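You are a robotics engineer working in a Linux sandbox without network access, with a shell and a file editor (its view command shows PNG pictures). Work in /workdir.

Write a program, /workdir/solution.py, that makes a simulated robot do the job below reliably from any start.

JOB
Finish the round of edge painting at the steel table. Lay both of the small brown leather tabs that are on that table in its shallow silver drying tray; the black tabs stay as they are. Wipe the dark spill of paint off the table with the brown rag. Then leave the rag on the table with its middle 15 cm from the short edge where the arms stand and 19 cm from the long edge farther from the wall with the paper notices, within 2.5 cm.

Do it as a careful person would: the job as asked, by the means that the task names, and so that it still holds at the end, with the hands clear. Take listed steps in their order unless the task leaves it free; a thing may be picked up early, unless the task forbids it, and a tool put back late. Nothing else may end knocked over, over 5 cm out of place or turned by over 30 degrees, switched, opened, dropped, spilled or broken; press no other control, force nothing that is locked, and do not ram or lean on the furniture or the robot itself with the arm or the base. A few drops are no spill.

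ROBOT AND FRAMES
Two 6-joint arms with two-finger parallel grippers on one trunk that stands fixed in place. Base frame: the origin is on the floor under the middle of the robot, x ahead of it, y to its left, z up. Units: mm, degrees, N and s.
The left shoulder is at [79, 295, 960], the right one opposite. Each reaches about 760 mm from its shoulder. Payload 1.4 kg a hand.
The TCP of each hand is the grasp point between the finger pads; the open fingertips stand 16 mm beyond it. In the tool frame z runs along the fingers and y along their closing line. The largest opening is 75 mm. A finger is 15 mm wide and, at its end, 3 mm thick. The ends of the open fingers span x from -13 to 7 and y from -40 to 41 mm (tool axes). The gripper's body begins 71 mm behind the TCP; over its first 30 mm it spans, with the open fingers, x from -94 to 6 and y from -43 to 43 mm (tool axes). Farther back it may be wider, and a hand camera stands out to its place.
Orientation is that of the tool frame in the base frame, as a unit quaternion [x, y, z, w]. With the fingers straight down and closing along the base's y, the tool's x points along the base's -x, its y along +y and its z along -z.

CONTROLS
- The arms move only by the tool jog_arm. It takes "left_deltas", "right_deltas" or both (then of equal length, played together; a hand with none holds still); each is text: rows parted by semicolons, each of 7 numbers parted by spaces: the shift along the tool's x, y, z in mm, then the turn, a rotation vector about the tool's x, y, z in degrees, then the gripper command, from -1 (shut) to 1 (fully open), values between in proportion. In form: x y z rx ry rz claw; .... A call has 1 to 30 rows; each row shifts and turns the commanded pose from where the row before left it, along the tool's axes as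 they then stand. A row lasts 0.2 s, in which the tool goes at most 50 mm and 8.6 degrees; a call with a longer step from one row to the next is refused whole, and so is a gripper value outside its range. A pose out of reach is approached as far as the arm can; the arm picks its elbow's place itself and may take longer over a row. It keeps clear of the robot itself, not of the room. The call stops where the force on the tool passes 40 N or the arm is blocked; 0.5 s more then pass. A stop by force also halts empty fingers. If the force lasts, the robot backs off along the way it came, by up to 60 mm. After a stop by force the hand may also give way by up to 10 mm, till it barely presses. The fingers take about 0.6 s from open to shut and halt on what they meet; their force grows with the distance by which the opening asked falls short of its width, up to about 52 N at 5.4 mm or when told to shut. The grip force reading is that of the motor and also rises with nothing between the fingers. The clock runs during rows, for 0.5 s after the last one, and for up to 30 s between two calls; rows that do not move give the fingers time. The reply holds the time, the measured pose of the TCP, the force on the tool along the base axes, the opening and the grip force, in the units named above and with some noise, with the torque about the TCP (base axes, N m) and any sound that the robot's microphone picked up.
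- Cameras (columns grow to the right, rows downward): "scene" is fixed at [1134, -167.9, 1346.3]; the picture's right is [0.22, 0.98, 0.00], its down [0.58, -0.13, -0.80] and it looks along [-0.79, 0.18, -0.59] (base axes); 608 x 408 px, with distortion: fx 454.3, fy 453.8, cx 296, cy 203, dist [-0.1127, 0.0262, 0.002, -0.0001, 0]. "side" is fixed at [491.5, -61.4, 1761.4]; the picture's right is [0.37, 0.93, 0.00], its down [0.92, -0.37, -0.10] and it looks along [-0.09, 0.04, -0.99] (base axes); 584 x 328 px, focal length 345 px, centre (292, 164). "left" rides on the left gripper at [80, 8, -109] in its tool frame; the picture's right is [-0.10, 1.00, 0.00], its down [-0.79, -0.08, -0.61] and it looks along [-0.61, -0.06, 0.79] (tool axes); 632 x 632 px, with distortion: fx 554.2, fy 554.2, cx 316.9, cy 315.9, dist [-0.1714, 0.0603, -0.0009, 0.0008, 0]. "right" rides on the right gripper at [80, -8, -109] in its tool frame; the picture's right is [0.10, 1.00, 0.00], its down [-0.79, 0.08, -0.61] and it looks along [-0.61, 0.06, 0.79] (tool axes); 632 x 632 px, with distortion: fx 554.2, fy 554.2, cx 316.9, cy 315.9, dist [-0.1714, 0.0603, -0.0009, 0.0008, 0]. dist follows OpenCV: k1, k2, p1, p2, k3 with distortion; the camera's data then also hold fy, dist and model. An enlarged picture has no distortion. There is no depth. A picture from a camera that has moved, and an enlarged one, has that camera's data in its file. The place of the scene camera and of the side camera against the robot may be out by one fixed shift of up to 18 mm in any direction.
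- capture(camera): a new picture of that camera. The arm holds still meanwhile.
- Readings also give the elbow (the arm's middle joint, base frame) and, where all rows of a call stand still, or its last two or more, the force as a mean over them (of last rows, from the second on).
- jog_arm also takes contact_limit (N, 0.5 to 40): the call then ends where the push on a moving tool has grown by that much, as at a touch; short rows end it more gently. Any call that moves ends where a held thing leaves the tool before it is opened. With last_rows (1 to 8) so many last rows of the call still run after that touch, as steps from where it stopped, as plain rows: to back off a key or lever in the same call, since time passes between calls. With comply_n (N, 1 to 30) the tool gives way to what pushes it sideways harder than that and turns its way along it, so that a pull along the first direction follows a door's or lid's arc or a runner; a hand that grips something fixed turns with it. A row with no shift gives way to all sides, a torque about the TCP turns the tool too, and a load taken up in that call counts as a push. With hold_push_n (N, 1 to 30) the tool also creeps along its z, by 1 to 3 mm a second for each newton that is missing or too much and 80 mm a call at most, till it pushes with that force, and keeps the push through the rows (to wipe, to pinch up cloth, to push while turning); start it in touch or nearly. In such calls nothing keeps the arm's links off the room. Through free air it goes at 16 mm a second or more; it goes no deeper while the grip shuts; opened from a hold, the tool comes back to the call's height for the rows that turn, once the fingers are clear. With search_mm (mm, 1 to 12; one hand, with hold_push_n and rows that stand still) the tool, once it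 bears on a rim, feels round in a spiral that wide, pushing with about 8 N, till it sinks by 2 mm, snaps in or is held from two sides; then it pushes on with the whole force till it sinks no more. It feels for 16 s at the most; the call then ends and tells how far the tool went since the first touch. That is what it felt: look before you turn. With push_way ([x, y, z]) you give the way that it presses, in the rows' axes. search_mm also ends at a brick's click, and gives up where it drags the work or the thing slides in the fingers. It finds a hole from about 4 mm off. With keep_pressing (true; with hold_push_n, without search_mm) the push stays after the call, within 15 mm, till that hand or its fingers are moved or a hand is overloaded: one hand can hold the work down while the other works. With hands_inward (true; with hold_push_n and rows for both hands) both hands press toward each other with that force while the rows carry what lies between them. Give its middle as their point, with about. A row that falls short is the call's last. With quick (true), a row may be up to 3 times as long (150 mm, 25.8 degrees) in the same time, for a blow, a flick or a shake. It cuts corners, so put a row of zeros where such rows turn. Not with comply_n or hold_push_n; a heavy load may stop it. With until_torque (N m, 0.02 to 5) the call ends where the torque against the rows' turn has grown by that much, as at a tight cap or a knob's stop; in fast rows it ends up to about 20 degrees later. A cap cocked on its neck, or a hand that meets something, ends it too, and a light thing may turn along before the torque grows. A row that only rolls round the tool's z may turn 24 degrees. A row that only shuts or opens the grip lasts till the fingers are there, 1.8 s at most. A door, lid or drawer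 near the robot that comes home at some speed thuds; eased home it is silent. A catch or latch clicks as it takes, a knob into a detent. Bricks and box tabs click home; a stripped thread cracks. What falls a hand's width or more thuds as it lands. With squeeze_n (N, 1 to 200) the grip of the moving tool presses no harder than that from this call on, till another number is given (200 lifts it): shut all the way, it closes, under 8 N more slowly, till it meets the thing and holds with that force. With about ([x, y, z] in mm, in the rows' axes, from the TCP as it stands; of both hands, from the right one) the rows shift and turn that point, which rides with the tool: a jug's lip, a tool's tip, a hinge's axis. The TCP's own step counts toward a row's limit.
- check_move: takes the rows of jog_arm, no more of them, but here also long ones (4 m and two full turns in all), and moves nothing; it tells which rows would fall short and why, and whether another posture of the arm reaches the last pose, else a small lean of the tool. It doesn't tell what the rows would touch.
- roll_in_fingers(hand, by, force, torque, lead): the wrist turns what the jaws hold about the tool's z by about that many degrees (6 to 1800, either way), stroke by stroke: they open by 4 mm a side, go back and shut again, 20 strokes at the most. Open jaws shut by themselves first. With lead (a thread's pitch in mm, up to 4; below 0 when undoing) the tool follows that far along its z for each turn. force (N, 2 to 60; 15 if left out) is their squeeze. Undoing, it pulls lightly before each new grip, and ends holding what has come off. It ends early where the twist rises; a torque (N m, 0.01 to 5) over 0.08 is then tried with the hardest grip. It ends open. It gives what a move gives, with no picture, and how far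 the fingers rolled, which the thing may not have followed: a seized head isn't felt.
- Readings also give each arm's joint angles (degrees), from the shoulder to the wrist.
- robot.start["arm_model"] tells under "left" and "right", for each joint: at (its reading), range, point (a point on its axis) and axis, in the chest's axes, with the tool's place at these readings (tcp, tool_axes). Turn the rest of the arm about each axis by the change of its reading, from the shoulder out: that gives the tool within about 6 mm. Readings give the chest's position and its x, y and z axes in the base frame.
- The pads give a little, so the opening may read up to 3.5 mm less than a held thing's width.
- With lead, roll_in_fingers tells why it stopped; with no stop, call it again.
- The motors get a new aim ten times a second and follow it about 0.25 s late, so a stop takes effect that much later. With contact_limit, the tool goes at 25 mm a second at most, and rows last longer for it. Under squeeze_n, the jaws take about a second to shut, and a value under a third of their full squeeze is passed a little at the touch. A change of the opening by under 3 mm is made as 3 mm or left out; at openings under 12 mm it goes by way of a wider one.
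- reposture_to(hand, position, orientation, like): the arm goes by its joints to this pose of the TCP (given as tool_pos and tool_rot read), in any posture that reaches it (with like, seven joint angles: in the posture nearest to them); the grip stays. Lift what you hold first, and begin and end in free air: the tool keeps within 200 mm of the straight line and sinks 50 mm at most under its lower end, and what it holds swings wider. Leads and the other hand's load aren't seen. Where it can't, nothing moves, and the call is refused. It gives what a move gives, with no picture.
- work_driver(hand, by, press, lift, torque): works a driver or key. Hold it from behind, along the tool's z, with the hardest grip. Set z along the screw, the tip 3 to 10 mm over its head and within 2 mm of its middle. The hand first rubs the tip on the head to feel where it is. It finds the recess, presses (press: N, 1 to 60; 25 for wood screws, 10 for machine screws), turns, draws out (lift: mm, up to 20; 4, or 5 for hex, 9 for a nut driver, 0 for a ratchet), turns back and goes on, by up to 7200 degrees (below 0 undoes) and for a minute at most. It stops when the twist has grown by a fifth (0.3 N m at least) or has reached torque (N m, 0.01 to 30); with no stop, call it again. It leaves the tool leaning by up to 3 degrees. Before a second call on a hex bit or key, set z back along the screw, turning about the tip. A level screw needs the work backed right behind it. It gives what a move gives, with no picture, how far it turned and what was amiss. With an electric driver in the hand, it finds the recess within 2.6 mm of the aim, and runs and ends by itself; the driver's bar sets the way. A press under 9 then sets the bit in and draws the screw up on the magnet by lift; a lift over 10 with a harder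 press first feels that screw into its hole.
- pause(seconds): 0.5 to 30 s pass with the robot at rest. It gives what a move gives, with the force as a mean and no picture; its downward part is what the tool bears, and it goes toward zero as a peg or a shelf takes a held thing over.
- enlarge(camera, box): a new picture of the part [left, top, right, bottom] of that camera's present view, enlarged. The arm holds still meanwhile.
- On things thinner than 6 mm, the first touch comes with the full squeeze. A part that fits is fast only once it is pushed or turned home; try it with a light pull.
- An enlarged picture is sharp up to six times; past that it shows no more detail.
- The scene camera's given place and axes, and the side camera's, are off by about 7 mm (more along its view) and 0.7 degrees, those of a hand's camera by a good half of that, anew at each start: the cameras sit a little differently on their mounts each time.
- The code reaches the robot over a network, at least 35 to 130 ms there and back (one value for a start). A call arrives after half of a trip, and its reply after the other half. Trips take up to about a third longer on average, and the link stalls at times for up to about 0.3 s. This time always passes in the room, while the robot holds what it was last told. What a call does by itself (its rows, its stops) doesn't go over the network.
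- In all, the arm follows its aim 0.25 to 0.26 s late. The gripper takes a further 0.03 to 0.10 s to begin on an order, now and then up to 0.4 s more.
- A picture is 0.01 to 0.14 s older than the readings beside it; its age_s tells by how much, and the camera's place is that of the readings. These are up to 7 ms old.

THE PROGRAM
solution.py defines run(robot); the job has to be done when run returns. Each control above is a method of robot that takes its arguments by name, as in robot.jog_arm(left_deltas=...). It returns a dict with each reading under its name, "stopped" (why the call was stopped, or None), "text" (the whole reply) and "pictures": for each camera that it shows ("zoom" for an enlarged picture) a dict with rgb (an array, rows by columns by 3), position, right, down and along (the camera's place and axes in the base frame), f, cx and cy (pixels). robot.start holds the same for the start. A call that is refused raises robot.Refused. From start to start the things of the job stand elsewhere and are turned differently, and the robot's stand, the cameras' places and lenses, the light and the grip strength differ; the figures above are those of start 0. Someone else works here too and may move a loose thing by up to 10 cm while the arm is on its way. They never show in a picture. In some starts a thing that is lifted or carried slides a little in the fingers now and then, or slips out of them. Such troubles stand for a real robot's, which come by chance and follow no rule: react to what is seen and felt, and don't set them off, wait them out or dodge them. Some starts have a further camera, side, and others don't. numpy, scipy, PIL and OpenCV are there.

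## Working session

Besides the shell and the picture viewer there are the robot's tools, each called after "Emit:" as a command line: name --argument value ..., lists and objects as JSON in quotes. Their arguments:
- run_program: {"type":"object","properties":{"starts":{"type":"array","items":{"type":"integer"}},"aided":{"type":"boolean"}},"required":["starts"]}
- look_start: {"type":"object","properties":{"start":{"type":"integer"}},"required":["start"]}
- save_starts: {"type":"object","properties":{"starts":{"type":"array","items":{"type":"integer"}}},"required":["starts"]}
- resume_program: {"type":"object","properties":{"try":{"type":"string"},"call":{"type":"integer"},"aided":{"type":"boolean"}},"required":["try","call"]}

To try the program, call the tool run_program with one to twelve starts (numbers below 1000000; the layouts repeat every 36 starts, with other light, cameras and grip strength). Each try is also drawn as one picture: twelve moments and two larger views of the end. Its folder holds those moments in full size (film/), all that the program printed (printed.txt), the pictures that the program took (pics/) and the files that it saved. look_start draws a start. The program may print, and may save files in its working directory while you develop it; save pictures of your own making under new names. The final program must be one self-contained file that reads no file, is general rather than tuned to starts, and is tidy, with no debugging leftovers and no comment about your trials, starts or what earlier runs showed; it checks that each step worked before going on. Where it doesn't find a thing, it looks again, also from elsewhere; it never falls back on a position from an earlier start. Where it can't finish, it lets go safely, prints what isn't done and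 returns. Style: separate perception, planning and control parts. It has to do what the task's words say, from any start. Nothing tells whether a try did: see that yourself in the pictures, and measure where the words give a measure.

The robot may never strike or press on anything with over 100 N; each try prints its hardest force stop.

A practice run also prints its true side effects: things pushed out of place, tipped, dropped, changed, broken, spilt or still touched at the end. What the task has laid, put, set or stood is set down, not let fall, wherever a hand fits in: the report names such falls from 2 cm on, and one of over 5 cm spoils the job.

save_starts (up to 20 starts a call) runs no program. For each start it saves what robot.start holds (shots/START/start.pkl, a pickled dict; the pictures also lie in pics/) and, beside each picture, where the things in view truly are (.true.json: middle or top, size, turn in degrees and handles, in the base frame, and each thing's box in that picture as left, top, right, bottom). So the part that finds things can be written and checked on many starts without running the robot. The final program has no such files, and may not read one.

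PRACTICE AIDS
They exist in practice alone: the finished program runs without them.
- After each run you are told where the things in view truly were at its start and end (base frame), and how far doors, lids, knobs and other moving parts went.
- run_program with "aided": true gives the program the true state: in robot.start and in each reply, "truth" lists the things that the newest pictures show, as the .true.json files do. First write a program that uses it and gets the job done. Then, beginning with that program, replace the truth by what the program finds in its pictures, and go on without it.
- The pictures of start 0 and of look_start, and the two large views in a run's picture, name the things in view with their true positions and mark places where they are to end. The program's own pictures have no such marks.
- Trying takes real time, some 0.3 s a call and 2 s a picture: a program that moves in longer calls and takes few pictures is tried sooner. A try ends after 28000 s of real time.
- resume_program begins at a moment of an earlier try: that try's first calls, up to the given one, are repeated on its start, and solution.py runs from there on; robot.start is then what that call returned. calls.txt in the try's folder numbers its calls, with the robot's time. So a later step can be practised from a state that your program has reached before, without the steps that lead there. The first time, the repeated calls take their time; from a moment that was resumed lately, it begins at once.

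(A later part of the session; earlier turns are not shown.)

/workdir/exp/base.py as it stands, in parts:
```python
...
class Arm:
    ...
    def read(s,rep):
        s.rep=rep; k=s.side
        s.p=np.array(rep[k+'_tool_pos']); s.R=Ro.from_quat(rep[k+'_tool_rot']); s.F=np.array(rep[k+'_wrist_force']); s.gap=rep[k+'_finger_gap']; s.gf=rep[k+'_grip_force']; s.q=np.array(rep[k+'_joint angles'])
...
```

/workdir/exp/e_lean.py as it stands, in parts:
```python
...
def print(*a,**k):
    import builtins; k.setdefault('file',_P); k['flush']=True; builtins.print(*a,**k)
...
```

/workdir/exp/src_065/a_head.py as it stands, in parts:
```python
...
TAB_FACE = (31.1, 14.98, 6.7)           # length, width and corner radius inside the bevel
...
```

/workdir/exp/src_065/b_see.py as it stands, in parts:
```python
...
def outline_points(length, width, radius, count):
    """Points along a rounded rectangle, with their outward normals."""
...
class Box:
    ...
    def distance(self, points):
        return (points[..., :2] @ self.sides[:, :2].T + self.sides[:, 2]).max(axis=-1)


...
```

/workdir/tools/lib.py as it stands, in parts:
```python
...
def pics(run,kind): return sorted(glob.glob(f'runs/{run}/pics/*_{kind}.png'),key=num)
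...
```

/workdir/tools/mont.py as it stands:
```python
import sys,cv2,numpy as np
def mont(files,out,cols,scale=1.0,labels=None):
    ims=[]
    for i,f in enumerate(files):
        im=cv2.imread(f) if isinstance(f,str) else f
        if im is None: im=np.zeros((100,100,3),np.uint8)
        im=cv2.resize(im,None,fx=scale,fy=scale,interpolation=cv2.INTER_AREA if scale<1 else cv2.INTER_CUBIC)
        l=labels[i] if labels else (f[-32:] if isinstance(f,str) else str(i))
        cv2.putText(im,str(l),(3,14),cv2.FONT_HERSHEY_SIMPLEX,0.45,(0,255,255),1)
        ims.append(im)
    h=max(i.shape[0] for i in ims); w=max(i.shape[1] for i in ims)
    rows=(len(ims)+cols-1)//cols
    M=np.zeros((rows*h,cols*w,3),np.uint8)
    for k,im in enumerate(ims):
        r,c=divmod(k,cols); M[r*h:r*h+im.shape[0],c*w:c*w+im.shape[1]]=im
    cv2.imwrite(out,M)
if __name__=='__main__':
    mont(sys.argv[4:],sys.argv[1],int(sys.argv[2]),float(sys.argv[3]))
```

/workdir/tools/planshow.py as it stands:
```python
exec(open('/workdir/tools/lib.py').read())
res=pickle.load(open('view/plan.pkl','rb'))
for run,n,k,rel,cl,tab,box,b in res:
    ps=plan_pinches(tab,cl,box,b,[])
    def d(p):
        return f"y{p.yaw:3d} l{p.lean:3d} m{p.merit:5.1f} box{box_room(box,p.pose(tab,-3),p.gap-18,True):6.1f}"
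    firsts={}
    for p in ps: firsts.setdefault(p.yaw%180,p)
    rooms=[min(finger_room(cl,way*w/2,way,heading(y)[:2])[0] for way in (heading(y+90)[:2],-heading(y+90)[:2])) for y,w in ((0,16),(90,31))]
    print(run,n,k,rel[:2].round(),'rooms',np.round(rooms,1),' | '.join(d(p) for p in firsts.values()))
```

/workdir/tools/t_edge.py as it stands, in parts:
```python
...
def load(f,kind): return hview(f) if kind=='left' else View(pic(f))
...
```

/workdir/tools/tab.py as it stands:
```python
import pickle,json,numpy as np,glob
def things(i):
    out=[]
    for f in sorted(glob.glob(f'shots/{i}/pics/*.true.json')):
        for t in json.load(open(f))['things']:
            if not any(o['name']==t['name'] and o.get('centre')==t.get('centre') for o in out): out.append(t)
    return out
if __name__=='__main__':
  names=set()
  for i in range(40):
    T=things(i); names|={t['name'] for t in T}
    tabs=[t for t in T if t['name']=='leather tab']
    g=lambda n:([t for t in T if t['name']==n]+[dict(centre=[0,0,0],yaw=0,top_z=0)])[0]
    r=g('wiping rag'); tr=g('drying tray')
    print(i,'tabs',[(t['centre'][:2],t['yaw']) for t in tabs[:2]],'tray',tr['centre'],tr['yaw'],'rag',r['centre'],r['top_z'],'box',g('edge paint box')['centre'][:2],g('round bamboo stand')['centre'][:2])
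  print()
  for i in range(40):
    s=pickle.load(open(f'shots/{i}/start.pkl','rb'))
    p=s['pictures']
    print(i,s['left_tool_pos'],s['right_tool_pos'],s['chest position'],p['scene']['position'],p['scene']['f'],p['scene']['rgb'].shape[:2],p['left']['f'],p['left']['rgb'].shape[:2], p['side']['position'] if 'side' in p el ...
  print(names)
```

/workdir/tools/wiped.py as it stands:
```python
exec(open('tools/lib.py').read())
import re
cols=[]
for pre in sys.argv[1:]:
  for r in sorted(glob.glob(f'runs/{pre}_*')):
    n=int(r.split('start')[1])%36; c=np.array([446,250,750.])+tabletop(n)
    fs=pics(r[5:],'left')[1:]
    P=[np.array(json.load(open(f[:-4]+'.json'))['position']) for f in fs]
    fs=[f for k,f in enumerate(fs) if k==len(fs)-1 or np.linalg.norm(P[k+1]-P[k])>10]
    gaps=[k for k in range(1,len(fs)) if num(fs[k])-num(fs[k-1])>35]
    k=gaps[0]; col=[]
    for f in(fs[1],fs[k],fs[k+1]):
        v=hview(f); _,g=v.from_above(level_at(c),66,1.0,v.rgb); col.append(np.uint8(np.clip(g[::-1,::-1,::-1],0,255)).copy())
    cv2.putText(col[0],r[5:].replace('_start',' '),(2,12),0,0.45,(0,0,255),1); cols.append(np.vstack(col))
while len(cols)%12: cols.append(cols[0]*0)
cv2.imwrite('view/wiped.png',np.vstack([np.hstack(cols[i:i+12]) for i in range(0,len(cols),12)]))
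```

Emit:
run_program --starts '[13001,13112,13223,13334,13445,13556,13667,13778,13889,14000,14111,14222]'

```text
start 13001: the program ran to its end; ended at 337 s after 393 calls; force stops 0; side effects: none; picture: runs/066_start13001/film.png
truly, at the start (base frame, mm): leather tab middle [367.0, -85.0, 751.0], turned -106.0 degrees; drying tray middle [600.0, -245.0, 758.0], turned 0.0 degrees; leather tab middle [422.0, -15.0, 751.0], turned -90.0 degrees; wiping rag middle [436.0, 143.0, 760.0], its own corners [[357.0, 187.0, 759.0], [362.0, 91.0, 762.0], [510.0, 70.0, 757.0], [502.0, 163.0, 760.0]], 39% lying open; steel table top [930.0, 80.0, 750.0], turned -90.0 degrees; pink paint box flap middle [364.0, -152.0, 807.0], turned to -0.0 degrees (shut 0.0, open 115.0); edge paint box middle [360.0, -194.0, 788.0], turned -95.0 degrees; pink box roller middle [358.0, -224.0, 794.0], turned to 0.0 degrees (shut 0.0, open 360.0); leather tab middle [340.0, -68.0, 751.0], turned -58.0 degrees; round bamboo stand middle [374.0, -199.0, 759.0], turned -90.0 degrees; leather tab middle [419.0, -96.0, 754.0], turned -45.0 degrees; leather tab middle [425.0, -118.0, 755.0], turned -63.0 degrees; leather tab middle [432.0, -76.0, 759.0], turned 2.0 degrees; leather tab middle [423.0, -82.0, 753.0], turned -13.0 degrees; leather tab middle [429.0, -78.0, 755.0], turned -7.0 degrees; leather tab middle [443.0, -99.0, 759.0], turned -43.0 degrees
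truly, at the end (base frame, mm): leather tab middle [643.0, -254.0, 753.0], turned -174.0 degrees; drying tray middle [602.0, -245.0, 758.0], turned 0.0 degrees; leather tab middle [568.0, -257.0, 753.0], turned -172.0 degrees; wiping rag middle [447.0, 268.0, 760.0], its own corners [[374.0, 317.0, 759.0], [371.0, 218.0, 762.0], [515.0, 194.0, 764.0], [514.0, 285.0, 759.0]], 40% lying open; steel table top [930.0, 80.0, 750.0], turned -90.0 degrees; pink box roller middle [358.0, -224.0, 794.0], turned to 0.0 degrees (shut 0.0, open 360.0); edge paint box middle [360.0, -194.0, 788.0], turned -95.0 degrees; round bamboo stand middle [374.0, -199.0, 759.0], turned -90.0 degrees; pink paint box flap middle [364.0, -152.0, 807.0], turned to -0.0 degrees (shut 0.0, open 115.0); leather tab middle [444.0, -136.0, 755.0], turned -35.0 degrees; leather tab middle [460.0, -144.0, 761.0], turned 11.0 degrees; leather tab middle [470.0, -153.0, 753.0], turned 18.0 degrees; leather tab middle [484.0, -164.0, 753.0], turned -30.0 degrees; leather tab middle [425.0, -118.0, 755.0], turned -63.0 degrees; leather tab middle [473.0, -146.0, 759.0], turned -12.0 degrees; leather tab middle [439.0, -123.0, 752.0], turned 10.0 degrees
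truly, parts that move: pink paint box flap turns from 0 (shut) to 115 (open) degrees: -0 at the start, -0 to -0 on the way, -0 at the end; pink box roller turns from 0 (shut) to 360 (open) degrees: 0 at the start, 0 to 0 on the way, 0 at the end
Done.

start 13112: the program ran to its end; ended at 384 s after 423 calls; force stops 0; side effects: none; picture: runs/066_start13112/film.png
truly, at the start (base frame, mm): leather tab middle [369.0, -74.0, 751.0], turned 62.0 degrees; drying tray middle [600.0, -245.0, 758.0], turned 0.0 degrees; leather tab middle [422.0, -15.0, 751.0], turned -90.0 degrees; wiping rag middle [436.0, 143.0, 760.0], its own corners [[357.0, 187.0, 759.0], [362.0, 91.0, 762.0], [510.0, 70.0, 757.0], [502.0, 163.0, 760.0]], 39% lying open; steel table top [930.0, 80.0, 750.0], turned -90.0 degrees; pink paint box flap middle [364.0, -152.0, 807.0], turned to -0.0 degrees (shut 0.0, open 115.0); leather tab middle [340.0, -68.0, 751.0], turned -58.0 degrees; edge paint box middle [360.0, -194.0, 788.0], turned -95.0 degrees; pink box roller middle [358.0, -224.0, 794.0], turned to 0.0 degrees (shut 0.0, open 360.0); leather tab middle [324.0, 7.0, 751.0], turned -88.0 degrees; leather tab middle [419.0, -96.0, 754.0], turned -45.0 degrees; leather tab middle [432.0, -76.0, 759.0], turned 2.0 degrees; leather tab middle [370.0, 3.0, 751.0], turned -68.0 degrees; leather tab middle [347.0, 14.0, 751.0], turned -66.0 degrees; leather tab middle [423.0, -82.0, 753.0], turned -13.0 degrees; leather tab middle [429.0, -78.0, 755.0], turned -7.0 degrees
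truly, at the end (base frame, mm): leather tab middle [630.0, -244.0, 753.0], turned 5.0 degrees; drying tray middle [599.0, -245.0, 758.0], turned 0.0 degrees; leather tab middle [561.0, -233.0, 753.0], turned -174.0 degrees; wiping rag middle [447.0, 281.0, 760.0], its own corners [[372.0, 330.0, 759.0], [375.0, 227.0, 758.0], [520.0, 210.0, 766.0], [515.0, 298.0, 759.0]], 40% lying open; steel table top [930.0, 80.0, 750.0], turned -90.0 degrees; pink box roller middle [358.0, -224.0, 794.0], turned to 0.0 degrees (shut 0.0, open 360.0); edge paint box middle [360.0, -194.0, 788.0], turned -95.0 degrees; round bamboo stand middle [374.0, -199.0, 759.0], turned -90.0 degrees; pink paint box flap middle [364.0, -152.0, 807.0], turned to -0.0 degrees (shut 0.0, open 115.0); leather tab middle [444.0, -136.0, 755.0], turned -35.0 degrees; leather tab middle [460.0, -144.0, 761.0], turned 11.0 degrees; leather tab middle [470.0, -153.0, 753.0], turned 18.0 degrees; leather tab middle [484.0, -164.0, 753.0], turned -30.0 degrees; leather tab middle [425.0, -118.0, 755.0], turned -63.0 degrees; leather tab middle [473.0, -146.0, 759.0], turned -12.0 degrees; leather tab middle [439.0, -123.0, 752.0], turned 10.0 degrees
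truly, parts that move: pink paint box flap turns from 0 (shut) to 115 (open) degrees: -0 at the start, -0 to -0 on the way, -0 at the end; pink box roller turns from 0 (shut) to 360 (open) degrees: 0 at the start, 0 to 0 on the way, 0 at the end
Done.

start 13223: the program ran to its end; ended at 368 s after 501 calls; force stops 0; side effects: none; picture: runs/066_start13223/film.png
truly, at the start (base frame, mm): leather tab middle [428.0, -84.0, 751.0], turned -94.0 degrees; drying tray middle [650.0, -245.0, 758.0], turned 0.0 degrees; leather tab middle [472.0, -15.0, 751.0], turned -90.0 degrees; wiping rag middle [486.0, 143.0, 760.0], its own corners [[407.0, 187.0, 759.0], [412.0, 91.0, 762.0], [560.0, 70.0, 757.0], [552.0, 163.0, 760.0]], 39% lying open; steel table top [980.0, 80.0, 750.0], turned -90.0 degrees; pink paint box flap middle [414.0, -152.0, 807.0], turned to -0.0 degrees (shut 0.0, open 115.0); edge paint box middle [410.0, -194.0, 788.0], turned -95.0 degrees; pink box roller middle [408.0, -224.0, 794.0], turned to 0.0 degrees (shut 0.0, open 360.0); round bamboo stand middle [424.0, -199.0, 759.0], turned -90.0 degrees; leather tab middle [390.0, -68.0, 751.0], turned -58.0 degrees; leather tab middle [475.0, -118.0, 755.0], turned -63.0 degrees; leather tab middle [469.0, -96.0, 754.0], turned -45.0 degrees; leather tab middle [473.0, -82.0, 753.0], turned -13.0 degrees; leather tab middle [484.0, -106.0, 752.0], turned 20.0 degrees; leather tab middle [489.0, -123.0, 752.0], turned 10.0 degrees; leather tab middle [494.0, -136.0, 755.0], turned -35.0 degrees
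truly, at the end (base frame, mm): leather tab middle [674.0, -243.0, 753.0], turned -176.0 degrees; drying tray middle [651.0, -245.0, 758.0], turned 0.0 degrees; leather tab middle [603.0, -234.0, 753.0], turned -175.0 degrees; wiping rag middle [497.0, 280.0, 760.0], its own corners [[422.0, 327.0, 759.0], [422.0, 228.0, 760.0], [569.0, 209.0, 765.0], [564.0, 300.0, 759.0]], 40% lying open; steel table top [980.0, 80.0, 750.0], turned -90.0 degrees; pink box roller middle [408.0, -224.0, 794.0], turned to 0.0 degrees (shut 0.0, open 360.0); edge paint box middle [410.0, -194.0, 788.0], turned -95.0 degrees; round bamboo stand middle [424.0, -199.0, 759.0], turned -90.0 degrees; pink paint box flap middle [414.0, -152.0, 807.0], turned to -0.0 degrees (shut 0.0, open 115.0); leather tab middle [494.0, -136.0, 755.0], turned -35.0 degrees; leather tab middle [510.0, -144.0, 761.0], turned 11.0 degrees; leather tab middle [475.0, -118.0, 755.0], turned -63.0 degrees; leather tab middle [390.0, -68.0, 751.0], turned -58.0 degrees; leather tab middle [534.0, -164.0, 753.0], turned -30.0 degrees; leather tab middle [523.0, -146.0, 759.0], turned -12.0 degrees; leather tab middle [469.0, -96.0, 754.0], turned -45.0 degrees
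truly, parts that move: pink paint box flap turns from 0 (shut) to 115 (open) degrees: -0 at the start, -0 to -0 on the way, -0 at the end; pink box roller turns from 0 (shut) to 360 (open) degrees: 0 at the start, 0 to 0 on the way, 0 at the end
Done.

start 13334: the program ran to its end; ended at 334 s after 379 calls; force stops 0; side effects: none; picture: runs/066_start13334/film.png
truly, at the start (base frame, mm): leather tab middle [342.0, -85.0, 751.0], turned -90.0 degrees; drying tray middle [550.0, -245.0, 758.0], turned 0.0 degrees; leather tab middle [366.0, -8.0, 751.0], turned -145.0 degrees; wiping rag middle [386.0, 143.0, 760.0], its own corners [[307.0, 187.0, 759.0], [312.0, 91.0, 762.0], [460.0, 70.0, 757.0], [452.0, 163.0, 760.0]], 39% lying open; steel table top [880.0, 80.0, 750.0], turned -90.0 degrees; pink paint box flap middle [314.0, -152.0, 807.0], turned to -0.0 degrees (shut 0.0, open 115.0); edge paint box middle [310.0, -194.0, 788.0], turned -95.0 degrees; pink box roller middle [308.0, -224.0, 794.0], turned to 0.0 degrees (shut 0.0, open 360.0); leather tab middle [375.0, -118.0, 755.0], turned -63.0 degrees; leather tab middle [369.0, -96.0, 754.0], turned -45.0 degrees; leather tab middle [290.0, -68.0, 751.0], turned -58.0 degrees; round bamboo stand middle [324.0, -199.0, 759.0], turned -90.0 degrees; leather tab middle [382.0, -76.0, 759.0], turned 2.0 degrees; leather tab middle [393.0, -99.0, 759.0], turned -43.0 degrees; leather tab middle [379.0, -78.0, 755.0], turned -7.0 degrees; leather tab middle [373.0, -82.0, 753.0], turned -13.0 degrees
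truly, at the end (base frame, mm): leather tab middle [568.0, -247.0, 753.0], turned -85.0 degrees; drying tray middle [550.0, -245.0, 758.0], turned 0.0 degrees; leather tab middle [511.0, -254.0, 753.0], turned -176.0 degrees; wiping rag middle [402.0, 269.0, 760.0], its own corners [[328.0, 315.0, 759.0], [328.0, 214.0, 763.0], [473.0, 196.0, 763.0], [469.0, 288.0, 759.0]], 40% lying open; steel table top [880.0, 80.0, 750.0], turned -90.0 degrees; pink box roller middle [308.0, -224.0, 794.0], turned to 0.0 degrees (shut 0.0, open 360.0); edge paint box middle [310.0, -194.0, 788.0], turned -95.0 degrees; round bamboo stand middle [324.0, -199.0, 759.0], turned -90.0 degrees; pink paint box flap middle [314.0, -152.0, 807.0], turned to -0.0 degrees (shut 0.0, open 115.0); leather tab middle [410.0, -144.0, 761.0], turned 11.0 degrees; leather tab middle [434.0, -164.0, 753.0], turned -30.0 degrees; leather tab middle [420.0, -153.0, 753.0], turned 18.0 degrees; leather tab middle [394.0, -136.0, 755.0], turned -35.0 degrees; leather tab middle [423.0, -146.0, 759.0], turned -12.0 degrees; leather tab middle [375.0, -118.0, 755.0], turned -63.0 degrees; leather tab middle [389.0, -123.0, 752.0], turned 10.0 degrees
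truly, parts that move: pink paint box flap turns from 0 (shut) to 115 (open) degrees: -0 at the start, -0 to -0 on the way, -0 at the end; pink box roller turns from 0 (shut) to 360 (open) degrees: 0 at the start, 0 to 0 on the way, 0 at the end
Done.

start 13445: the program ran to its end; ended at 336 s after 386 calls; force stops 0; side effects: none; picture: runs/066_start13445/film.png
truly, at the start (base frame, mm): leather tab middle [342.0, -35.0, 751.0], turned -90.0 degrees; drying tray middle [550.0, -195.0, 758.0], turned 0.0 degrees; leather tab middle [372.0, 35.0, 751.0], turned -90.0 degrees; wiping rag middle [386.0, 193.0, 760.0], its own corners [[307.0, 237.0, 759.0], [312.0, 141.0, 762.0], [460.0, 120.0, 757.0], [452.0, 213.0, 760.0]], 39% lying open; steel table top [880.0, 130.0, 750.0], turned -90.0 degrees; pink paint box flap middle [314.0, -102.0, 807.0], turned to -0.0 degrees (shut 0.0, open 115.0); edge paint box middle [310.0, -144.0, 788.0], turned -95.0 degrees; pink box roller middle [308.0, -174.0, 794.0], turned to 0.0 degrees (shut 0.0, open 360.0); leather tab middle [375.0, -68.0, 755.0], turned -63.0 degrees; round bamboo stand middle [324.0, -149.0, 759.0], turned -90.0 degrees; leather tab middle [369.0, -46.0, 754.0], turned -45.0 degrees; leather tab middle [393.0, -49.0, 759.0], turned -43.0 degrees; leather tab middle [394.0, -86.0, 755.0], turned -35.0 degrees; leather tab middle [382.0, -26.0, 759.0], turned 2.0 degrees; leather tab middle [389.0, -73.0, 752.0], turned 10.0 degrees; leather tab middle [384.0, -56.0, 752.0], turned 20.0 degrees
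truly, at the end (base frame, mm): leather tab middle [567.0, -196.0, 753.0], turned -77.0 degrees; drying tray middle [550.0, -195.0, 758.0], turned 0.0 degrees; leather tab middle [510.0, -193.0, 753.0], turned -165.0 degrees; wiping rag middle [399.0, 323.0, 760.0], its own corners [[325.0, 371.0, 759.0], [325.0, 271.0, 760.0], [469.0, 251.0, 765.0], [465.0, 343.0, 759.0]], 40% lying open; steel table top [880.0, 130.0, 750.0], turned -90.0 degrees; pink box roller middle [308.0, -174.0, 794.0], turned to 0.0 degrees (shut 0.0, open 360.0); edge paint box middle [310.0, -144.0, 788.0], turned -95.0 degrees; round bamboo stand middle [324.0, -149.0, 759.0], turned -90.0 degrees; pink paint box flap middle [314.0, -102.0, 807.0], turned to -0.0 degrees (shut 0.0, open 115.0); leather tab middle [449.0, 125.0, 751.0], turned -43.0 degrees; leather tab middle [434.0, -114.0, 753.0], turned -30.0 degrees; leather tab middle [297.0, 64.0, 751.0], turned -66.0 degrees; leather tab middle [410.0, -94.0, 761.0], turned 11.0 degrees; leather tab middle [420.0, -103.0, 753.0], turned 18.0 degrees; leather tab middle [274.0, 57.0, 751.0], turned -88.0 degrees; leather tab middle [394.0, -86.0, 755.0], turned -35.0 degrees
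truly, parts that move: pink paint box flap turns from 0 (shut) to 115 (open) degrees: -0 at the start, -0 to -0 on the way, -0 at the end; pink box roller turns from 0 (shut) to 360 (open) degrees: 0 at the start, 0 to 0 on the way, 0 at the end
Done.

start 13556: the program ran to its end; ended at 333 s after 395 calls; force stops 0; side effects: none; picture: runs/066_start13556/film.png
truly, at the start (base frame, mm): leather tab middle [442.0, -135.0, 751.0], turned -90.0 degrees; drying tray middle [650.0, -295.0, 758.0], turned 0.0 degrees; leather tab middle [472.0, -65.0, 751.0], turned -90.0 degrees; wiping rag middle [486.0, 93.0, 760.0], its own corners [[407.0, 137.0, 759.0], [412.0, 41.0, 762.0], [560.0, 20.0, 757.0], [552.0, 113.0, 760.0]], 39% lying open; steel table top [980.0, 30.0, 750.0], turned -90.0 degrees; pink paint box flap middle [414.0, -202.0, 807.0], turned to -0.0 degrees (shut 0.0, open 115.0); leather tab middle [390.0, -118.0, 751.0], turned -58.0 degrees; leather tab middle [374.0, -43.0, 751.0], turned -88.0 degrees; leather tab middle [396.0, -36.0, 751.0], turned -66.0 degrees; leather tab middle [420.0, -47.0, 751.0], turned -68.0 degrees; edge paint box middle [410.0, -244.0, 788.0], turned -95.0 degrees; pink box roller middle [408.0, -274.0, 794.0], turned to 0.0 degrees (shut 0.0, open 360.0); leather tab middle [469.0, -146.0, 754.0], turned -45.0 degrees; leather tab middle [476.0, -102.0, 754.0], turned 37.0 degrees; leather tab middle [473.0, -132.0, 753.0], turned -13.0 degrees; leather tab middle [482.0, -125.0, 759.0], turned 2.0 degrees
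truly, at the end (base frame, mm): leather tab middle [692.0, -293.0, 753.0], turned -88.0 degrees; drying tray middle [646.0, -295.0, 758.0], turned 0.0 degrees; leather tab middle [611.0, -293.0, 753.0], turned -179.0 degrees; wiping rag middle [501.0, 222.0, 760.0], its own corners [[425.0, 266.0, 759.0], [430.0, 165.0, 760.0], [577.0, 154.0, 765.0], [566.0, 245.0, 759.0]], 41% lying open; steel table top [980.0, 30.0, 750.0], turned -90.0 degrees; pink box roller middle [408.0, -274.0, 794.0], turned to 0.0 degrees (shut 0.0, open 360.0); edge paint box middle [410.0, -244.0, 788.0], turned -95.0 degrees; pink paint box flap middle [414.0, -202.0, 807.0], turned to -0.0 degrees (shut 0.0, open 115.0); round bamboo stand middle [424.0, -248.0, 759.0], turned -90.0 degrees; leather tab middle [390.0, -118.0, 751.0], turned -58.0 degrees; leather tab middle [494.0, -186.0, 755.0], turned -35.0 degrees; leather tab middle [475.0, -168.0, 755.0], turned -63.0 degrees; leather tab middle [510.0, -194.0, 761.0], turned 11.0 degrees; leather tab middle [489.0, -173.0, 752.0], turned 10.0 degrees; leather tab middle [469.0, -146.0, 754.0], turned -45.0 degrees; leather tab middle [523.0, -196.0, 759.0], turned -12.0 degrees
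truly, parts that move: pink paint box flap turns from 0 (shut) to 115 (open) degrees: -0 at the start, -0 to -0 on the way, -0 at the end; pink box roller turns from 0 (shut) to 360 (open) degrees: 0 at the start, 0 to 0 on the way, 0 at the end
Done.

start 13667: the program ran to its end; ended at 428 s after 461 calls; force stops 0; side effects: none; picture: runs/066_start13667/film.png
truly, at the start (base frame, mm): leather tab middle [442.0, -85.0, 751.0], turned -90.0 degrees; drying tray middle [650.0, -245.0, 758.0], turned 0.0 degrees; leather tab middle [472.0, -15.0, 751.0], turned -90.0 degrees; wiping rag middle [486.0, 143.0, 760.0], its own corners [[407.0, 187.0, 759.0], [412.0, 91.0, 762.0], [560.0, 70.0, 757.0], [552.0, 163.0, 760.0]], 39% lying open; steel table top [980.0, 80.0, 750.0], turned -90.0 degrees; pink paint box flap middle [414.0, -152.0, 807.0], turned to -0.0 degrees (shut 0.0, open 115.0); leather tab middle [390.0, -68.0, 751.0], turned -58.0 degrees; leather tab middle [374.0, 7.0, 751.0], turned -88.0 degrees; edge paint box middle [410.0, -194.0, 788.0], turned -95.0 degrees; leather tab middle [397.0, 14.0, 751.0], turned -66.0 degrees; leather tab middle [420.0, 3.0, 751.0], turned -68.0 degrees; pink box roller middle [408.0, -224.0, 794.0], turned to 0.0 degrees (shut 0.0, open 360.0); leather tab middle [469.0, -96.0, 754.0], turned -45.0 degrees; leather tab middle [473.0, -82.0, 753.0], turned -13.0 degrees; leather tab middle [482.0, -76.0, 759.0], turned 2.0 degrees; leather tab middle [476.0, -52.0, 754.0], turned 37.0 degrees
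truly, at the end (base frame, mm): leather tab middle [688.0, -240.0, 753.0], turned -83.0 degrees; drying tray middle [649.0, -245.0, 758.0], turned 0.0 degrees; leather tab middle [609.0, -243.0, 753.0], turned -175.0 degrees; wiping rag middle [496.0, 271.0, 760.0], its own corners [[424.0, 321.0, 759.0], [419.0, 220.0, 762.0], [564.0, 197.0, 766.0], [564.0, 288.0, 759.0]], 40% lying open; steel table top [980.0, 80.0, 750.0], turned -90.0 degrees; pink box roller middle [408.0, -224.0, 794.0], turned to 0.0 degrees (shut 0.0, open 360.0); edge paint box middle [410.0, -194.0, 788.0], turned -95.0 degrees; round bamboo stand middle [424.0, -199.0, 759.0], turned -90.0 degrees; pink paint box flap middle [414.0, -152.0, 807.0], turned to -0.0 degrees (shut 0.0, open 115.0); leather tab middle [494.0, -137.0, 755.0], turned -35.0 degrees; leather tab middle [510.0, -144.0, 761.0], turned 11.0 degrees; leather tab middle [475.0, -118.0, 755.0], turned -63.0 degrees; leather tab middle [390.0, -68.0, 751.0], turned -58.0 degrees; leather tab middle [489.0, -123.0, 752.0], turned 10.0 degrees; leather tab middle [534.0, -164.0, 753.0], turned -30.0 degrees; leather tab middle [523.0, -146.0, 759.0], turned -12.0 degrees
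truly, parts that move: pink paint box flap turns from 0 (shut) to 115 (open) degrees: -0 at the start, -0 to -0 on the way, -0 at the end; pink box roller turns from 0 (shut) to 360 (open) degrees: 0 at the start, 0 to 0 on the way, 0 at the end
Tabs: the fingers missed the tab.
Done.

start 13778: the program ran to its end; ended at 363 s after 385 calls; force stops 0; side effects: none; picture: runs/066_start13778/film.png
truly, at the start (base frame, mm): leather tab middle [392.0, -85.0, 751.0], turned -90.0 degrees; drying tray middle [600.0, -245.0, 758.0], turned 0.0 degrees; leather tab middle [422.0, -15.0, 751.0], turned -90.0 degrees; wiping rag middle [436.0, 143.0, 760.0], its own corners [[357.0, 187.0, 759.0], [362.0, 91.0, 762.0], [510.0, 70.0, 757.0], [502.0, 163.0, 760.0]], 39% lying open; steel table top [930.0, 80.0, 750.0], turned -90.0 degrees; pink paint box flap middle [364.0, -152.0, 807.0], turned to -0.0 degrees (shut 0.0, open 115.0); edge paint box middle [360.0, -194.0, 788.0], turned -95.0 degrees; leather tab middle [340.0, -68.0, 751.0], turned -58.0 degrees; pink box roller middle [358.0, -224.0, 794.0], turned to 0.0 degrees (shut 0.0, open 360.0); leather tab middle [419.0, -96.0, 754.0], turned -45.0 degrees; round bamboo stand middle [374.0, -198.0, 759.0], turned -90.0 degrees; leather tab middle [425.0, -118.0, 755.0], turned -63.0 degrees; leather tab middle [432.0, -75.0, 759.0], turned 2.0 degrees; leather tab middle [423.0, -82.0, 753.0], turned -13.0 degrees; leather tab middle [429.0, -78.0, 755.0], turned -7.0 degrees; leather tab middle [324.0, 7.0, 751.0], turned -88.0 degrees
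truly, at the end (base frame, mm): leather tab middle [629.0, -251.0, 753.0], turned -82.0 degrees; drying tray middle [600.0, -245.0, 758.0], turned 0.0 degrees; leather tab middle [563.0, -247.0, 753.0], turned -170.0 degrees; wiping rag middle [445.0, 273.0, 760.0], its own corners [[371.0, 321.0, 759.0], [372.0, 219.0, 759.0], [518.0, 202.0, 764.0], [512.0, 294.0, 759.0]], 39% lying open; steel table top [930.0, 80.0, 750.0], turned -90.0 degrees; pink box roller middle [358.0, -224.0, 794.0], turned to 0.0 degrees (shut 0.0, open 360.0); edge paint box middle [360.0, -194.0, 788.0], turned -95.0 degrees; round bamboo stand middle [374.0, -198.0, 759.0], turned -90.0 degrees; pink paint box flap middle [364.0, -152.0, 807.0], turned to -0.0 degrees (shut 0.0, open 115.0); leather tab middle [444.0, -136.0, 755.0], turned -35.0 degrees; leather tab middle [460.0, -144.0, 761.0], turned 11.0 degrees; leather tab middle [470.0, -153.0, 753.0], turned 18.0 degrees; leather tab middle [484.0, -164.0, 753.0], turned -30.0 degrees; leather tab middle [425.0, -118.0, 755.0], turned -63.0 degrees; leather tab middle [473.0, -146.0, 759.0], turned -12.0 degrees; leather tab middle [466.0, -123.0, 759.0], turned -11.0 degrees
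truly, parts that move: pink paint box flap turns from 0 (shut) to 115 (open) degrees: -0 at the start, -0 to -0 on the way, -0 at the end; pink box roller turns from 0 (shut) to 360 (open) degrees: 0 at the start, 0 to 0 on the way, 0 at the end
Done.

start 13889: the program ran to its end; ended at 360 s after 381 calls; force stops 0; side effects: none; picture: runs/066_start13889/film.png
truly, at the start (base frame, mm): leather tab middle [392.0, -135.0, 751.0], turned -90.0 degrees; drying tray middle [600.0, -295.0, 758.0], turned 0.0 degrees; leather tab middle [422.0, -65.0, 751.0], turned -90.0 degrees; wiping rag middle [436.0, 93.0, 760.0], its own corners [[357.0, 137.0, 759.0], [362.0, 41.0, 762.0], [510.0, 20.0, 757.0], [502.0, 113.0, 760.0]], 39% lying open; steel table top [930.0, 30.0, 750.0], turned -90.0 degrees; pink paint box flap middle [364.0, -202.0, 807.0], turned to -0.0 degrees (shut 0.0, open 115.0); edge paint box middle [360.0, -244.0, 788.0], turned -95.0 degrees; pink box roller middle [358.0, -274.0, 794.0], turned to 0.0 degrees (shut 0.0, open 360.0); round bamboo stand middle [374.0, -249.0, 759.0], turned -90.0 degrees; leather tab middle [425.0, -168.0, 755.0], turned -63.0 degrees; leather tab middle [340.0, -118.0, 751.0], turned -58.0 degrees; leather tab middle [419.0, -146.0, 754.0], turned -45.0 degrees; leather tab middle [443.0, -149.0, 759.0], turned -43.0 degrees; leather tab middle [432.0, -126.0, 759.0], turned 2.0 degrees; leather tab middle [423.0, -132.0, 753.0], turned -13.0 degrees; leather tab middle [434.0, -156.0, 752.0], turned 20.0 degrees
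truly, at the end (base frame, mm): leather tab middle [618.0, -295.0, 753.0], turned -91.0 degrees; drying tray middle [600.0, -295.0, 758.0], turned 0.0 degrees; leather tab middle [552.0, -299.0, 753.0], turned 176.0 degrees; wiping rag middle [449.0, 221.0, 760.0], its own corners [[377.0, 270.0, 760.0], [373.0, 170.0, 761.0], [518.0, 147.0, 765.0], [517.0, 238.0, 759.0]], 40% lying open; steel table top [930.0, 30.0, 750.0], turned -90.0 degrees; pink box roller middle [358.0, -274.0, 794.0], turned to 0.0 degrees (shut 0.0, open 360.0); edge paint box middle [360.0, -244.0, 788.0], turned -95.0 degrees; pink paint box flap middle [364.0, -202.0, 807.0], turned to -0.0 degrees (shut 0.0, open 115.0); round bamboo stand middle [374.0, -249.0, 759.0], turned -90.0 degrees; leather tab middle [444.0, -187.0, 755.0], turned -35.0 degrees; leather tab middle [460.0, -194.0, 761.0], turned 11.0 degrees; leather tab middle [425.0, -168.0, 755.0], turned -63.0 degrees; leather tab middle [470.0, -203.0, 753.0], turned 18.0 degrees; leather tab middle [439.0, -173.0, 752.0], turned 10.0 degrees; leather tab middle [484.0, -214.0, 753.0], turned -30.0 degrees; leather tab middle [473.0, -196.0, 759.0], turned -12.0 degrees
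truly, parts that move: pink paint box flap turns from 0 (shut) to 115 (open) degrees: -0 at the start, -0 to -0 on the way, -0 at the end; pink box roller turns from 0 (shut) to 360 (open) degrees: 0 at the start, 0 to 0 on the way, 0 at the end
Done.

start 14000: the program ran to its end; ended at 350 s after 393 calls; force stops 0; side effects: none; picture: runs/066_start14000/film.png
truly, at the start (base frame, mm): leather tab middle [392.0, -85.0, 751.0], turned -90.0 degrees; drying tray middle [600.0, -245.0, 758.0], turned 0.0 degrees; leather tab middle [422.0, -15.0, 751.0], turned -90.0 degrees; wiping rag middle [436.0, 143.0, 760.0], its own corners [[357.0, 187.0, 759.0], [362.0, 91.0, 762.0], [510.0, 70.0, 757.0], [502.0, 163.0, 760.0]], 39% lying open; pink paint box flap middle [364.0, -152.0, 807.0], turned to -0.0 degrees (shut 0.0, open 115.0); leather tab middle [340.0, -68.0, 751.0], turned -58.0 degrees; edge paint box middle [360.0, -194.0, 788.0], turned -95.0 degrees; leather tab middle [324.0, 7.0, 751.0], turned -88.0 degrees; leather tab middle [370.0, 3.0, 751.0], turned -68.0 degrees; leather tab middle [347.0, 14.0, 751.0], turned -66.0 degrees; leather tab middle [419.0, -96.0, 754.0], turned -45.0 degrees; leather tab middle [432.0, -76.0, 759.0], turned 2.0 degrees; leather tab middle [423.0, -82.0, 753.0], turned -13.0 degrees; leather tab middle [429.0, -78.0, 755.0], turned -7.0 degrees; leather tab middle [426.0, -52.0, 754.0], turned 37.0 degrees; pink box roller middle [358.0, -224.0, 794.0], turned to 0.0 degrees (shut 0.0, open 360.0)
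truly, at the end (base frame, mm): leather tab middle [616.0, -241.0, 753.0], turned -91.0 degrees; drying tray middle [601.0, -245.0, 758.0], turned 0.0 degrees; leather tab middle [559.0, -247.0, 753.0], turned -176.0 degrees; wiping rag middle [446.0, 274.0, 760.0], its own corners [[369.0, 319.0, 759.0], [375.0, 217.0, 759.0], [521.0, 206.0, 763.0], [512.0, 297.0, 759.0]], 41% lying open; steel table top [930.0, 80.0, 750.0], turned -90.0 degrees; pink box roller middle [358.0, -224.0, 794.0], turned to 0.0 degrees (shut 0.0, open 360.0); edge paint box middle [360.0, -194.0, 788.0], turned -95.0 degrees; round bamboo stand middle [374.0, -199.0, 759.0], turned -90.0 degrees; pink paint box flap middle [364.0, -152.0, 807.0], turned to -0.0 degrees (shut 0.0, open 115.0); leather tab middle [460.0, -144.0, 761.0], turned 11.0 degrees; leather tab middle [444.0, -137.0, 755.0], turned -35.0 degrees; leather tab middle [470.0, -153.0, 753.0], turned 18.0 degrees; leather tab middle [484.0, -164.0, 753.0], turned -30.0 degrees; leather tab middle [425.0, -118.0, 755.0], turned -63.0 degrees; leather tab middle [473.0, -146.0, 759.0], turned -12.0 degrees; leather tab middle [439.0, -123.0, 752.0], turned 10.0 degrees
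truly, parts that move: pink paint box flap turns from 0 (shut) to 115 (open) degrees: -0 at the start, -0 to -0 on the way, -0 at the end; pink box roller turns from 0 (shut) to 360 (open) degrees: 0 at the start, 0 to 0 on the way, 0 at the end
Done.

start 14111: the program ran to its end; ended at 369 s after 407 calls; force stops 0; side effects: none; picture: runs/066_start14111/film.png
truly, at the start (base frame, mm): leather tab middle [392.0, -85.0, 751.0], turned -90.0 degrees; drying tray middle [600.0, -245.0, 758.0], turned 0.0 degrees; leather tab middle [422.0, -15.0, 751.0], turned -90.0 degrees; wiping rag middle [436.0, 143.0, 760.0], its own corners [[357.0, 187.0, 759.0], [362.0, 91.0, 762.0], [510.0, 70.0, 757.0], [502.0, 163.0, 760.0]], 39% lying open; steel table top [930.0, 80.0, 750.0], turned -90.0 degrees; pink paint box flap middle [364.0, -152.0, 807.0], turned to -0.0 degrees (shut 0.0, open 115.0); leather tab middle [340.0, -68.0, 751.0], turned -58.0 degrees; leather tab middle [324.0, 7.0, 751.0], turned -88.0 degrees; edge paint box middle [360.0, -194.0, 788.0], turned -95.0 degrees; leather tab middle [499.0, 76.0, 751.0], turned -45.0 degrees; leather tab middle [347.0, 14.0, 751.0], turned -66.0 degrees; pink box roller middle [358.0, -224.0, 794.0], turned to 0.0 degrees (shut 0.0, open 360.0); leather tab middle [439.0, 27.0, 751.0], turned -40.0 degrees; leather tab middle [370.0, 3.0, 751.0], turned -68.0 degrees; leather tab middle [470.0, 25.0, 752.0], turned 75.0 degrees; leather tab middle [482.0, 30.0, 754.0], turned 33.0 degrees
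truly, at the end (base frame, mm): leather tab middle [609.0, -237.0, 753.0], turned -175.0 degrees; drying tray middle [600.0, -245.0, 758.0], turned 0.0 degrees; leather tab middle [548.0, -244.0, 753.0], turned -175.0 degrees; wiping rag middle [448.0, 279.0, 760.0], its own corners [[370.0, 322.0, 759.0], [378.0, 221.0, 760.0], [525.0, 212.0, 765.0], [513.0, 302.0, 759.0]], 40% lying open; steel table top [930.0, 80.0, 750.0], turned -90.0 degrees; pink box roller middle [358.0, -224.0, 794.0], turned to 0.0 degrees (shut 0.0, open 360.0); edge paint box middle [360.0, -194.0, 788.0], turned -95.0 degrees; round bamboo stand middle [374.0, -199.0, 759.0], turned -90.0 degrees; pink paint box flap middle [364.0, -152.0, 807.0], turned to -0.0 degrees (shut 0.0, open 115.0); leather tab middle [444.0, -138.0, 755.0], turned -36.0 degrees; leather tab middle [460.0, -144.0, 761.0], turned 11.0 degrees; leather tab middle [470.0, -153.0, 753.0], turned 18.0 degrees; leather tab middle [484.0, -164.0, 753.0], turned -30.0 degrees; leather tab middle [425.0, -118.0, 755.0], turned -62.0 degrees; leather tab middle [473.0, -146.0, 759.0], turned -12.0 degrees; leather tab middle [439.0, -123.0, 752.0], turned 10.0 degrees
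truly, parts that move: pink paint box flap turns from 0 (shut) to 115 (open) degrees: -0 at the start, -0 to -0 on the way, -0 at the end; pink box roller turns from 0 (shut) to 360 (open) degrees: 0 at the start, 0 to 0 on the way, 0 at the end
Done.

start 14222: the program ran to its end; ended at 326 s after 392 calls; force stops 0; side effects: none; picture: runs/066_start14222/film.png
truly, at the start (base frame, mm): leather tab middle [392.0, -35.0, 751.0], turned -90.0 degrees; drying tray middle [600.0, -195.0, 758.0], turned 0.0 degrees; leather tab middle [416.0, 43.0, 751.0], turned -160.0 degrees; wiping rag middle [436.0, 193.0, 760.0], its own corners [[357.0, 237.0, 759.0], [362.0, 141.0, 762.0], [510.0, 120.0, 757.0], [502.0, 213.0, 760.0]], 39% lying open; steel table top [930.0, 130.0, 750.0], turned -90.0 degrees; pink paint box flap middle [364.0, -102.0, 807.0], turned to -0.0 degrees (shut 0.0, open 115.0); edge paint box middle [360.0, -144.0, 788.0], turned -95.0 degrees; pink box roller middle [358.0, -174.0, 794.0], turned to 0.0 degrees (shut 0.0, open 360.0); leather tab middle [340.0, -18.0, 751.0], turned -58.0 degrees; round bamboo stand middle [374.0, -148.0, 759.0], turned -90.0 degrees; leather tab middle [419.0, -46.0, 754.0], turned -45.0 degrees; leather tab middle [425.0, -68.0, 755.0], turned -63.0 degrees; leather tab middle [423.0, -32.0, 753.0], turned -13.0 degrees; leather tab middle [432.0, -25.0, 759.0], turned 2.0 degrees; leather tab middle [429.0, -28.0, 755.0], turned -7.0 degrees; leather tab middle [434.0, -56.0, 752.0], turned 20.0 degrees
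truly, at the end (base frame, mm): leather tab middle [566.0, -197.0, 753.0], turned -79.0 degrees; drying tray middle [600.0, -195.0, 758.0], turned 0.0 degrees; leather tab middle [630.0, -195.0, 753.0], turned -171.0 degrees; wiping rag middle [439.0, 326.0, 760.0], its own corners [[362.0, 371.0, 759.0], [369.0, 270.0, 760.0], [516.0, 259.0, 766.0], [505.0, 349.0, 759.0]], 40% lying open; steel table top [930.0, 130.0, 750.0], turned -90.0 degrees; pink box roller middle [358.0, -174.0, 794.0], turned to 0.0 degrees (shut 0.0, open 360.0); edge paint box middle [360.0, -144.0, 788.0], turned -95.0 degrees; round bamboo stand middle [374.0, -148.0, 759.0], turned -90.0 degrees; pink paint box flap middle [364.0, -102.0, 807.0], turned to -0.0 degrees (shut 0.0, open 115.0); leather tab middle [346.0, 64.0, 751.0], turned -66.0 degrees; leather tab middle [324.0, 57.0, 751.0], turned -88.0 degrees; leather tab middle [460.0, -94.0, 761.0], turned 11.0 degrees; leather tab middle [444.0, -86.0, 755.0], turned -35.0 degrees; leather tab middle [484.0, -114.0, 753.0], turned -30.0 degrees; leather tab middle [470.0, -103.0, 753.0], turned 18.0 degrees; leather tab middle [370.0, 53.0, 751.0], turned -68.0 degrees
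truly, parts that move: pink paint box flap turns from 0 (shut) to 115 (open) degrees: -0 at the start, -0 to -0 on the way, -0 at the end; pink box roller turns from 0 (shut) to 360 (open) degrees: 0 at the start, 0 to 0 on the way, 0 at the end
Done.
```

```bash
cd /workdir && python3 tools/wiped.py 066 065 && python3 tools/heap.py 066 065; cat tools/ends.py | head -20
```

```text
066_start13001 5 tab [367. -85.] -106.0 sides 1 changed 0
066_start13112 8 tab [369. -74.] 62.0 sides 1 changed 847
066_start13223 11 tab [378. -84.] -94.0 sides 1 changed 193
066_start13334 14 tab [392. -85.] -90.0 ends 2 changed 167
066_start13445 17 tab [392. -85.] -90.0 ends 1 changed 0
066_start13556 20 tab [392. -85.] -90.0 ends 1 changed 910
066_start13667 23 tab [392. -85.] -90.0 ends 2 changed 463
066_start13778 26 tab [392. -85.] -90.0 ends 1 changed 0
066_start13889 29 tab [392. -85.] -90.0 ends 1 changed 378
066_start14000 32 tab [392. -85.] -90.0 ends 1 changed 201
066_start14111 35 tab [392. -85.] -90.0 sides 1 changed 519
066_start14222 2 tab [392. -85.] -90.0 ends 1 changed 220
065_start10221 33 tab [392. -85.] -90.0 ends 1 changed 373
065_start4052 20 tab [392. -85.] -90.0 ends 1 changed 1890
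065_start7112 20 tab [392. -85.] -90.0 ends 1 changed 1422
065_start7778 2 tab [392. -85.] -90.0 ends 1 changed 945
065_start9222 6 tab [392. -85.] -90.0 ends 1 changed 603
065_start9888 24 tab [392. -85.] -90.0 ends 1 changed 1333
import sys,glob,cv2,numpy as np
fs=[sorted(glob.glob(r+'/film/*.png'))[-1] for p in sys.argv[1:] for r in sorted(glob.glob('runs/'+p+'_*'))]
ims=[]
for f in fs:
    im=cv2.imread(f); h,w=im.shape[:2]; im=im[int(h*.38):,int(w*.12):int(w*.95)]; im=cv2.resize(im,(400,200),interpolation=cv2.INTER_AREA)
    cv2.putText(im,f.split('/')[1],(3,14),0,0.5,(0,255,255),1); ims.append(im)
while len(ims)%4: ims.append(ims[0]*0)
cv2.imwrite('view/ends.png',np.vstack([np.hstack(ims[i:i+4]) for i in range(0,len(ims),4)]))
```

View /workdir/view/wiped.png

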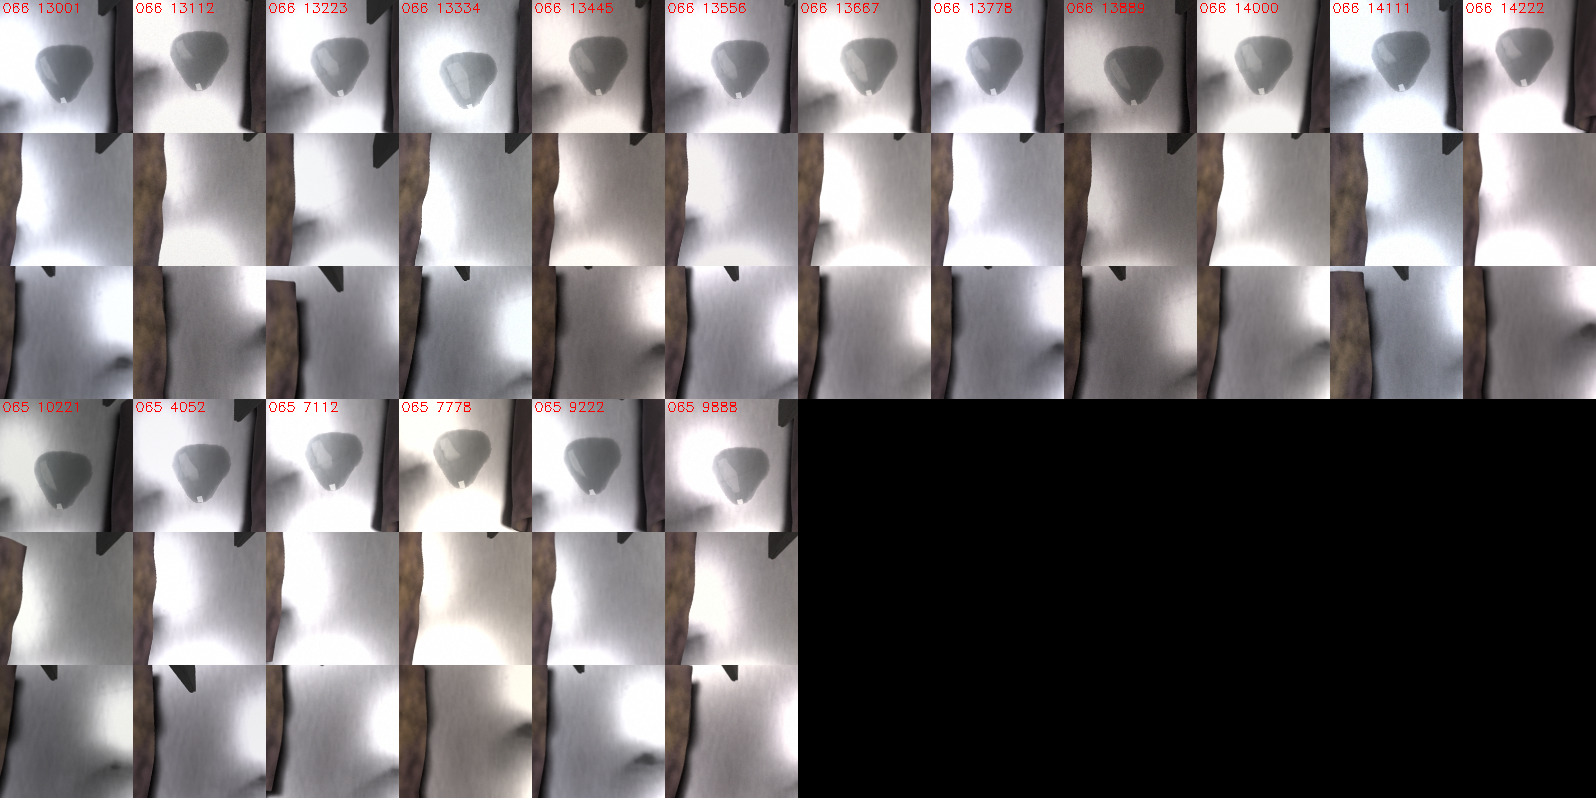

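```bash
cd /workdir && python3 tools/plantest.py 066 >/dev/null && python3 tools/planshow.py | grep -E '14111|13667|13334' ; python3 - <<'EOF'
exec(open('/workdir/tools/lib.py').read())
for run in ('066_start14111','066_start13667'):
    print(run,[os.path.basename(f)[:-4] for f in pics(run,'zoom')])
res=pickle.load(open('view/plan.pkl','rb')); ims=[]
for run,n,k,rel,cl,tab,box,b in res:
    if run=='066_start14111' and k==0:
        print(tab.middle,box.middle,box.area,box.distance(tab.middle),b)
        im=cv2.cvtColor(np.uint8(255*(1-cl.edges)),cv2.COLOR_GRAY2BGR)
        pts=(outline_points(*TAB_FACE,80)[0]+36)/0.25
        cv2.polylines(im,[np.int32(pts[:,::-1])],True,(0,0,255),1); ims.append(im)
cv2.imwrite('view/cl.png',np.hstack(ims))
EOF
```

```text
066_start13334 14 1 [416.  -8.] rooms [3. 3.] y  0 l  0 m  3.0 box  97.6 | y 90 l  0 m  1.2 box  99.0
066_start13334 14 1 [416.  -8.] rooms [3. 3.] y  0 l  0 m  3.0 box  99.0 | y 90 l  0 m  1.2 box 100.5
066_start13334 14 0 [392. -85.] rooms [0. 3.] y 90 l  0 m  1.4 box  13.1 | y180 l -6 m -6.3 box  12.9
066_start13334 14 0 [392. -85.] rooms [0.7 3. ] y 90 l  0 m  1.4 box  11.7 | y180 l -6 m -2.0 box  13.0
066_start13667 23 1 [422. -15.] rooms [3. 3.] y  0 l  0 m  2.8 box  75.6 | y270 l  0 m  1.4 box  75.6
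066_start13667 23 1 [422. -15.] rooms [3.  2.5] y180 l  0 m  2.8 box  69.9 | y 90 l  0 m  0.9 box  78.6
066_start13667 23 0 [392. -85.] rooms [0. 0.] y180 l -6 m -6.7 box   7.3 | y 90 l  0 m -7.6 box   9.4
066_start13667 23 0 [392. -85.] rooms [2.6 0. ] y180 l -6 m  2.2 box  11.3 | y 90 l  0 m -7.6 box   8.8
066_start14111 35 1 [422. -15.] rooms [3. 3.] y180 l  0 m  2.8 box  84.5 | y 90 l  0 m  1.4 box  88.7
066_start14111 35 1 [422. -15.] rooms [3.  2.5] y180 l  0 m  2.8 box  85.1 | y 90 l  0 m  0.8 box  95.4
066_start14111 35 0 [392. -85.] rooms [0. 3.] y 90 l  0 m  1.4 box  14.8 | y180 l -6 m -6.3 box  14.3
066_start14111 35 0 [392. -85.] rooms [0. 3.] y 90 l  0 m  1.4 box  23.3 | y180 l  0 m -6.2 box  18.3
066_start14111 ['029_zoom', '033_zoom', '057_zoom', '072_zoom', '186_zoom', '193_zoom', '205_zoom', '220_zoom']
066_start13667 ['031_zoom', '035_zoom', '064_zoom', '078_zoom', '122_zoom', '135_zoom', '149_zoom', '264_zoom', '275_zoom', '288_zoom']
[393.53 -92.63 756.15] [ 371.62 -184.59  750.  ] 11758.0 46.13715007442235 32.756890002376714
[397.74 -86.1  758.27] [ 371.62 -184.59  750.  ] 11758.0 53.42583400223856 33.24018346629955
```

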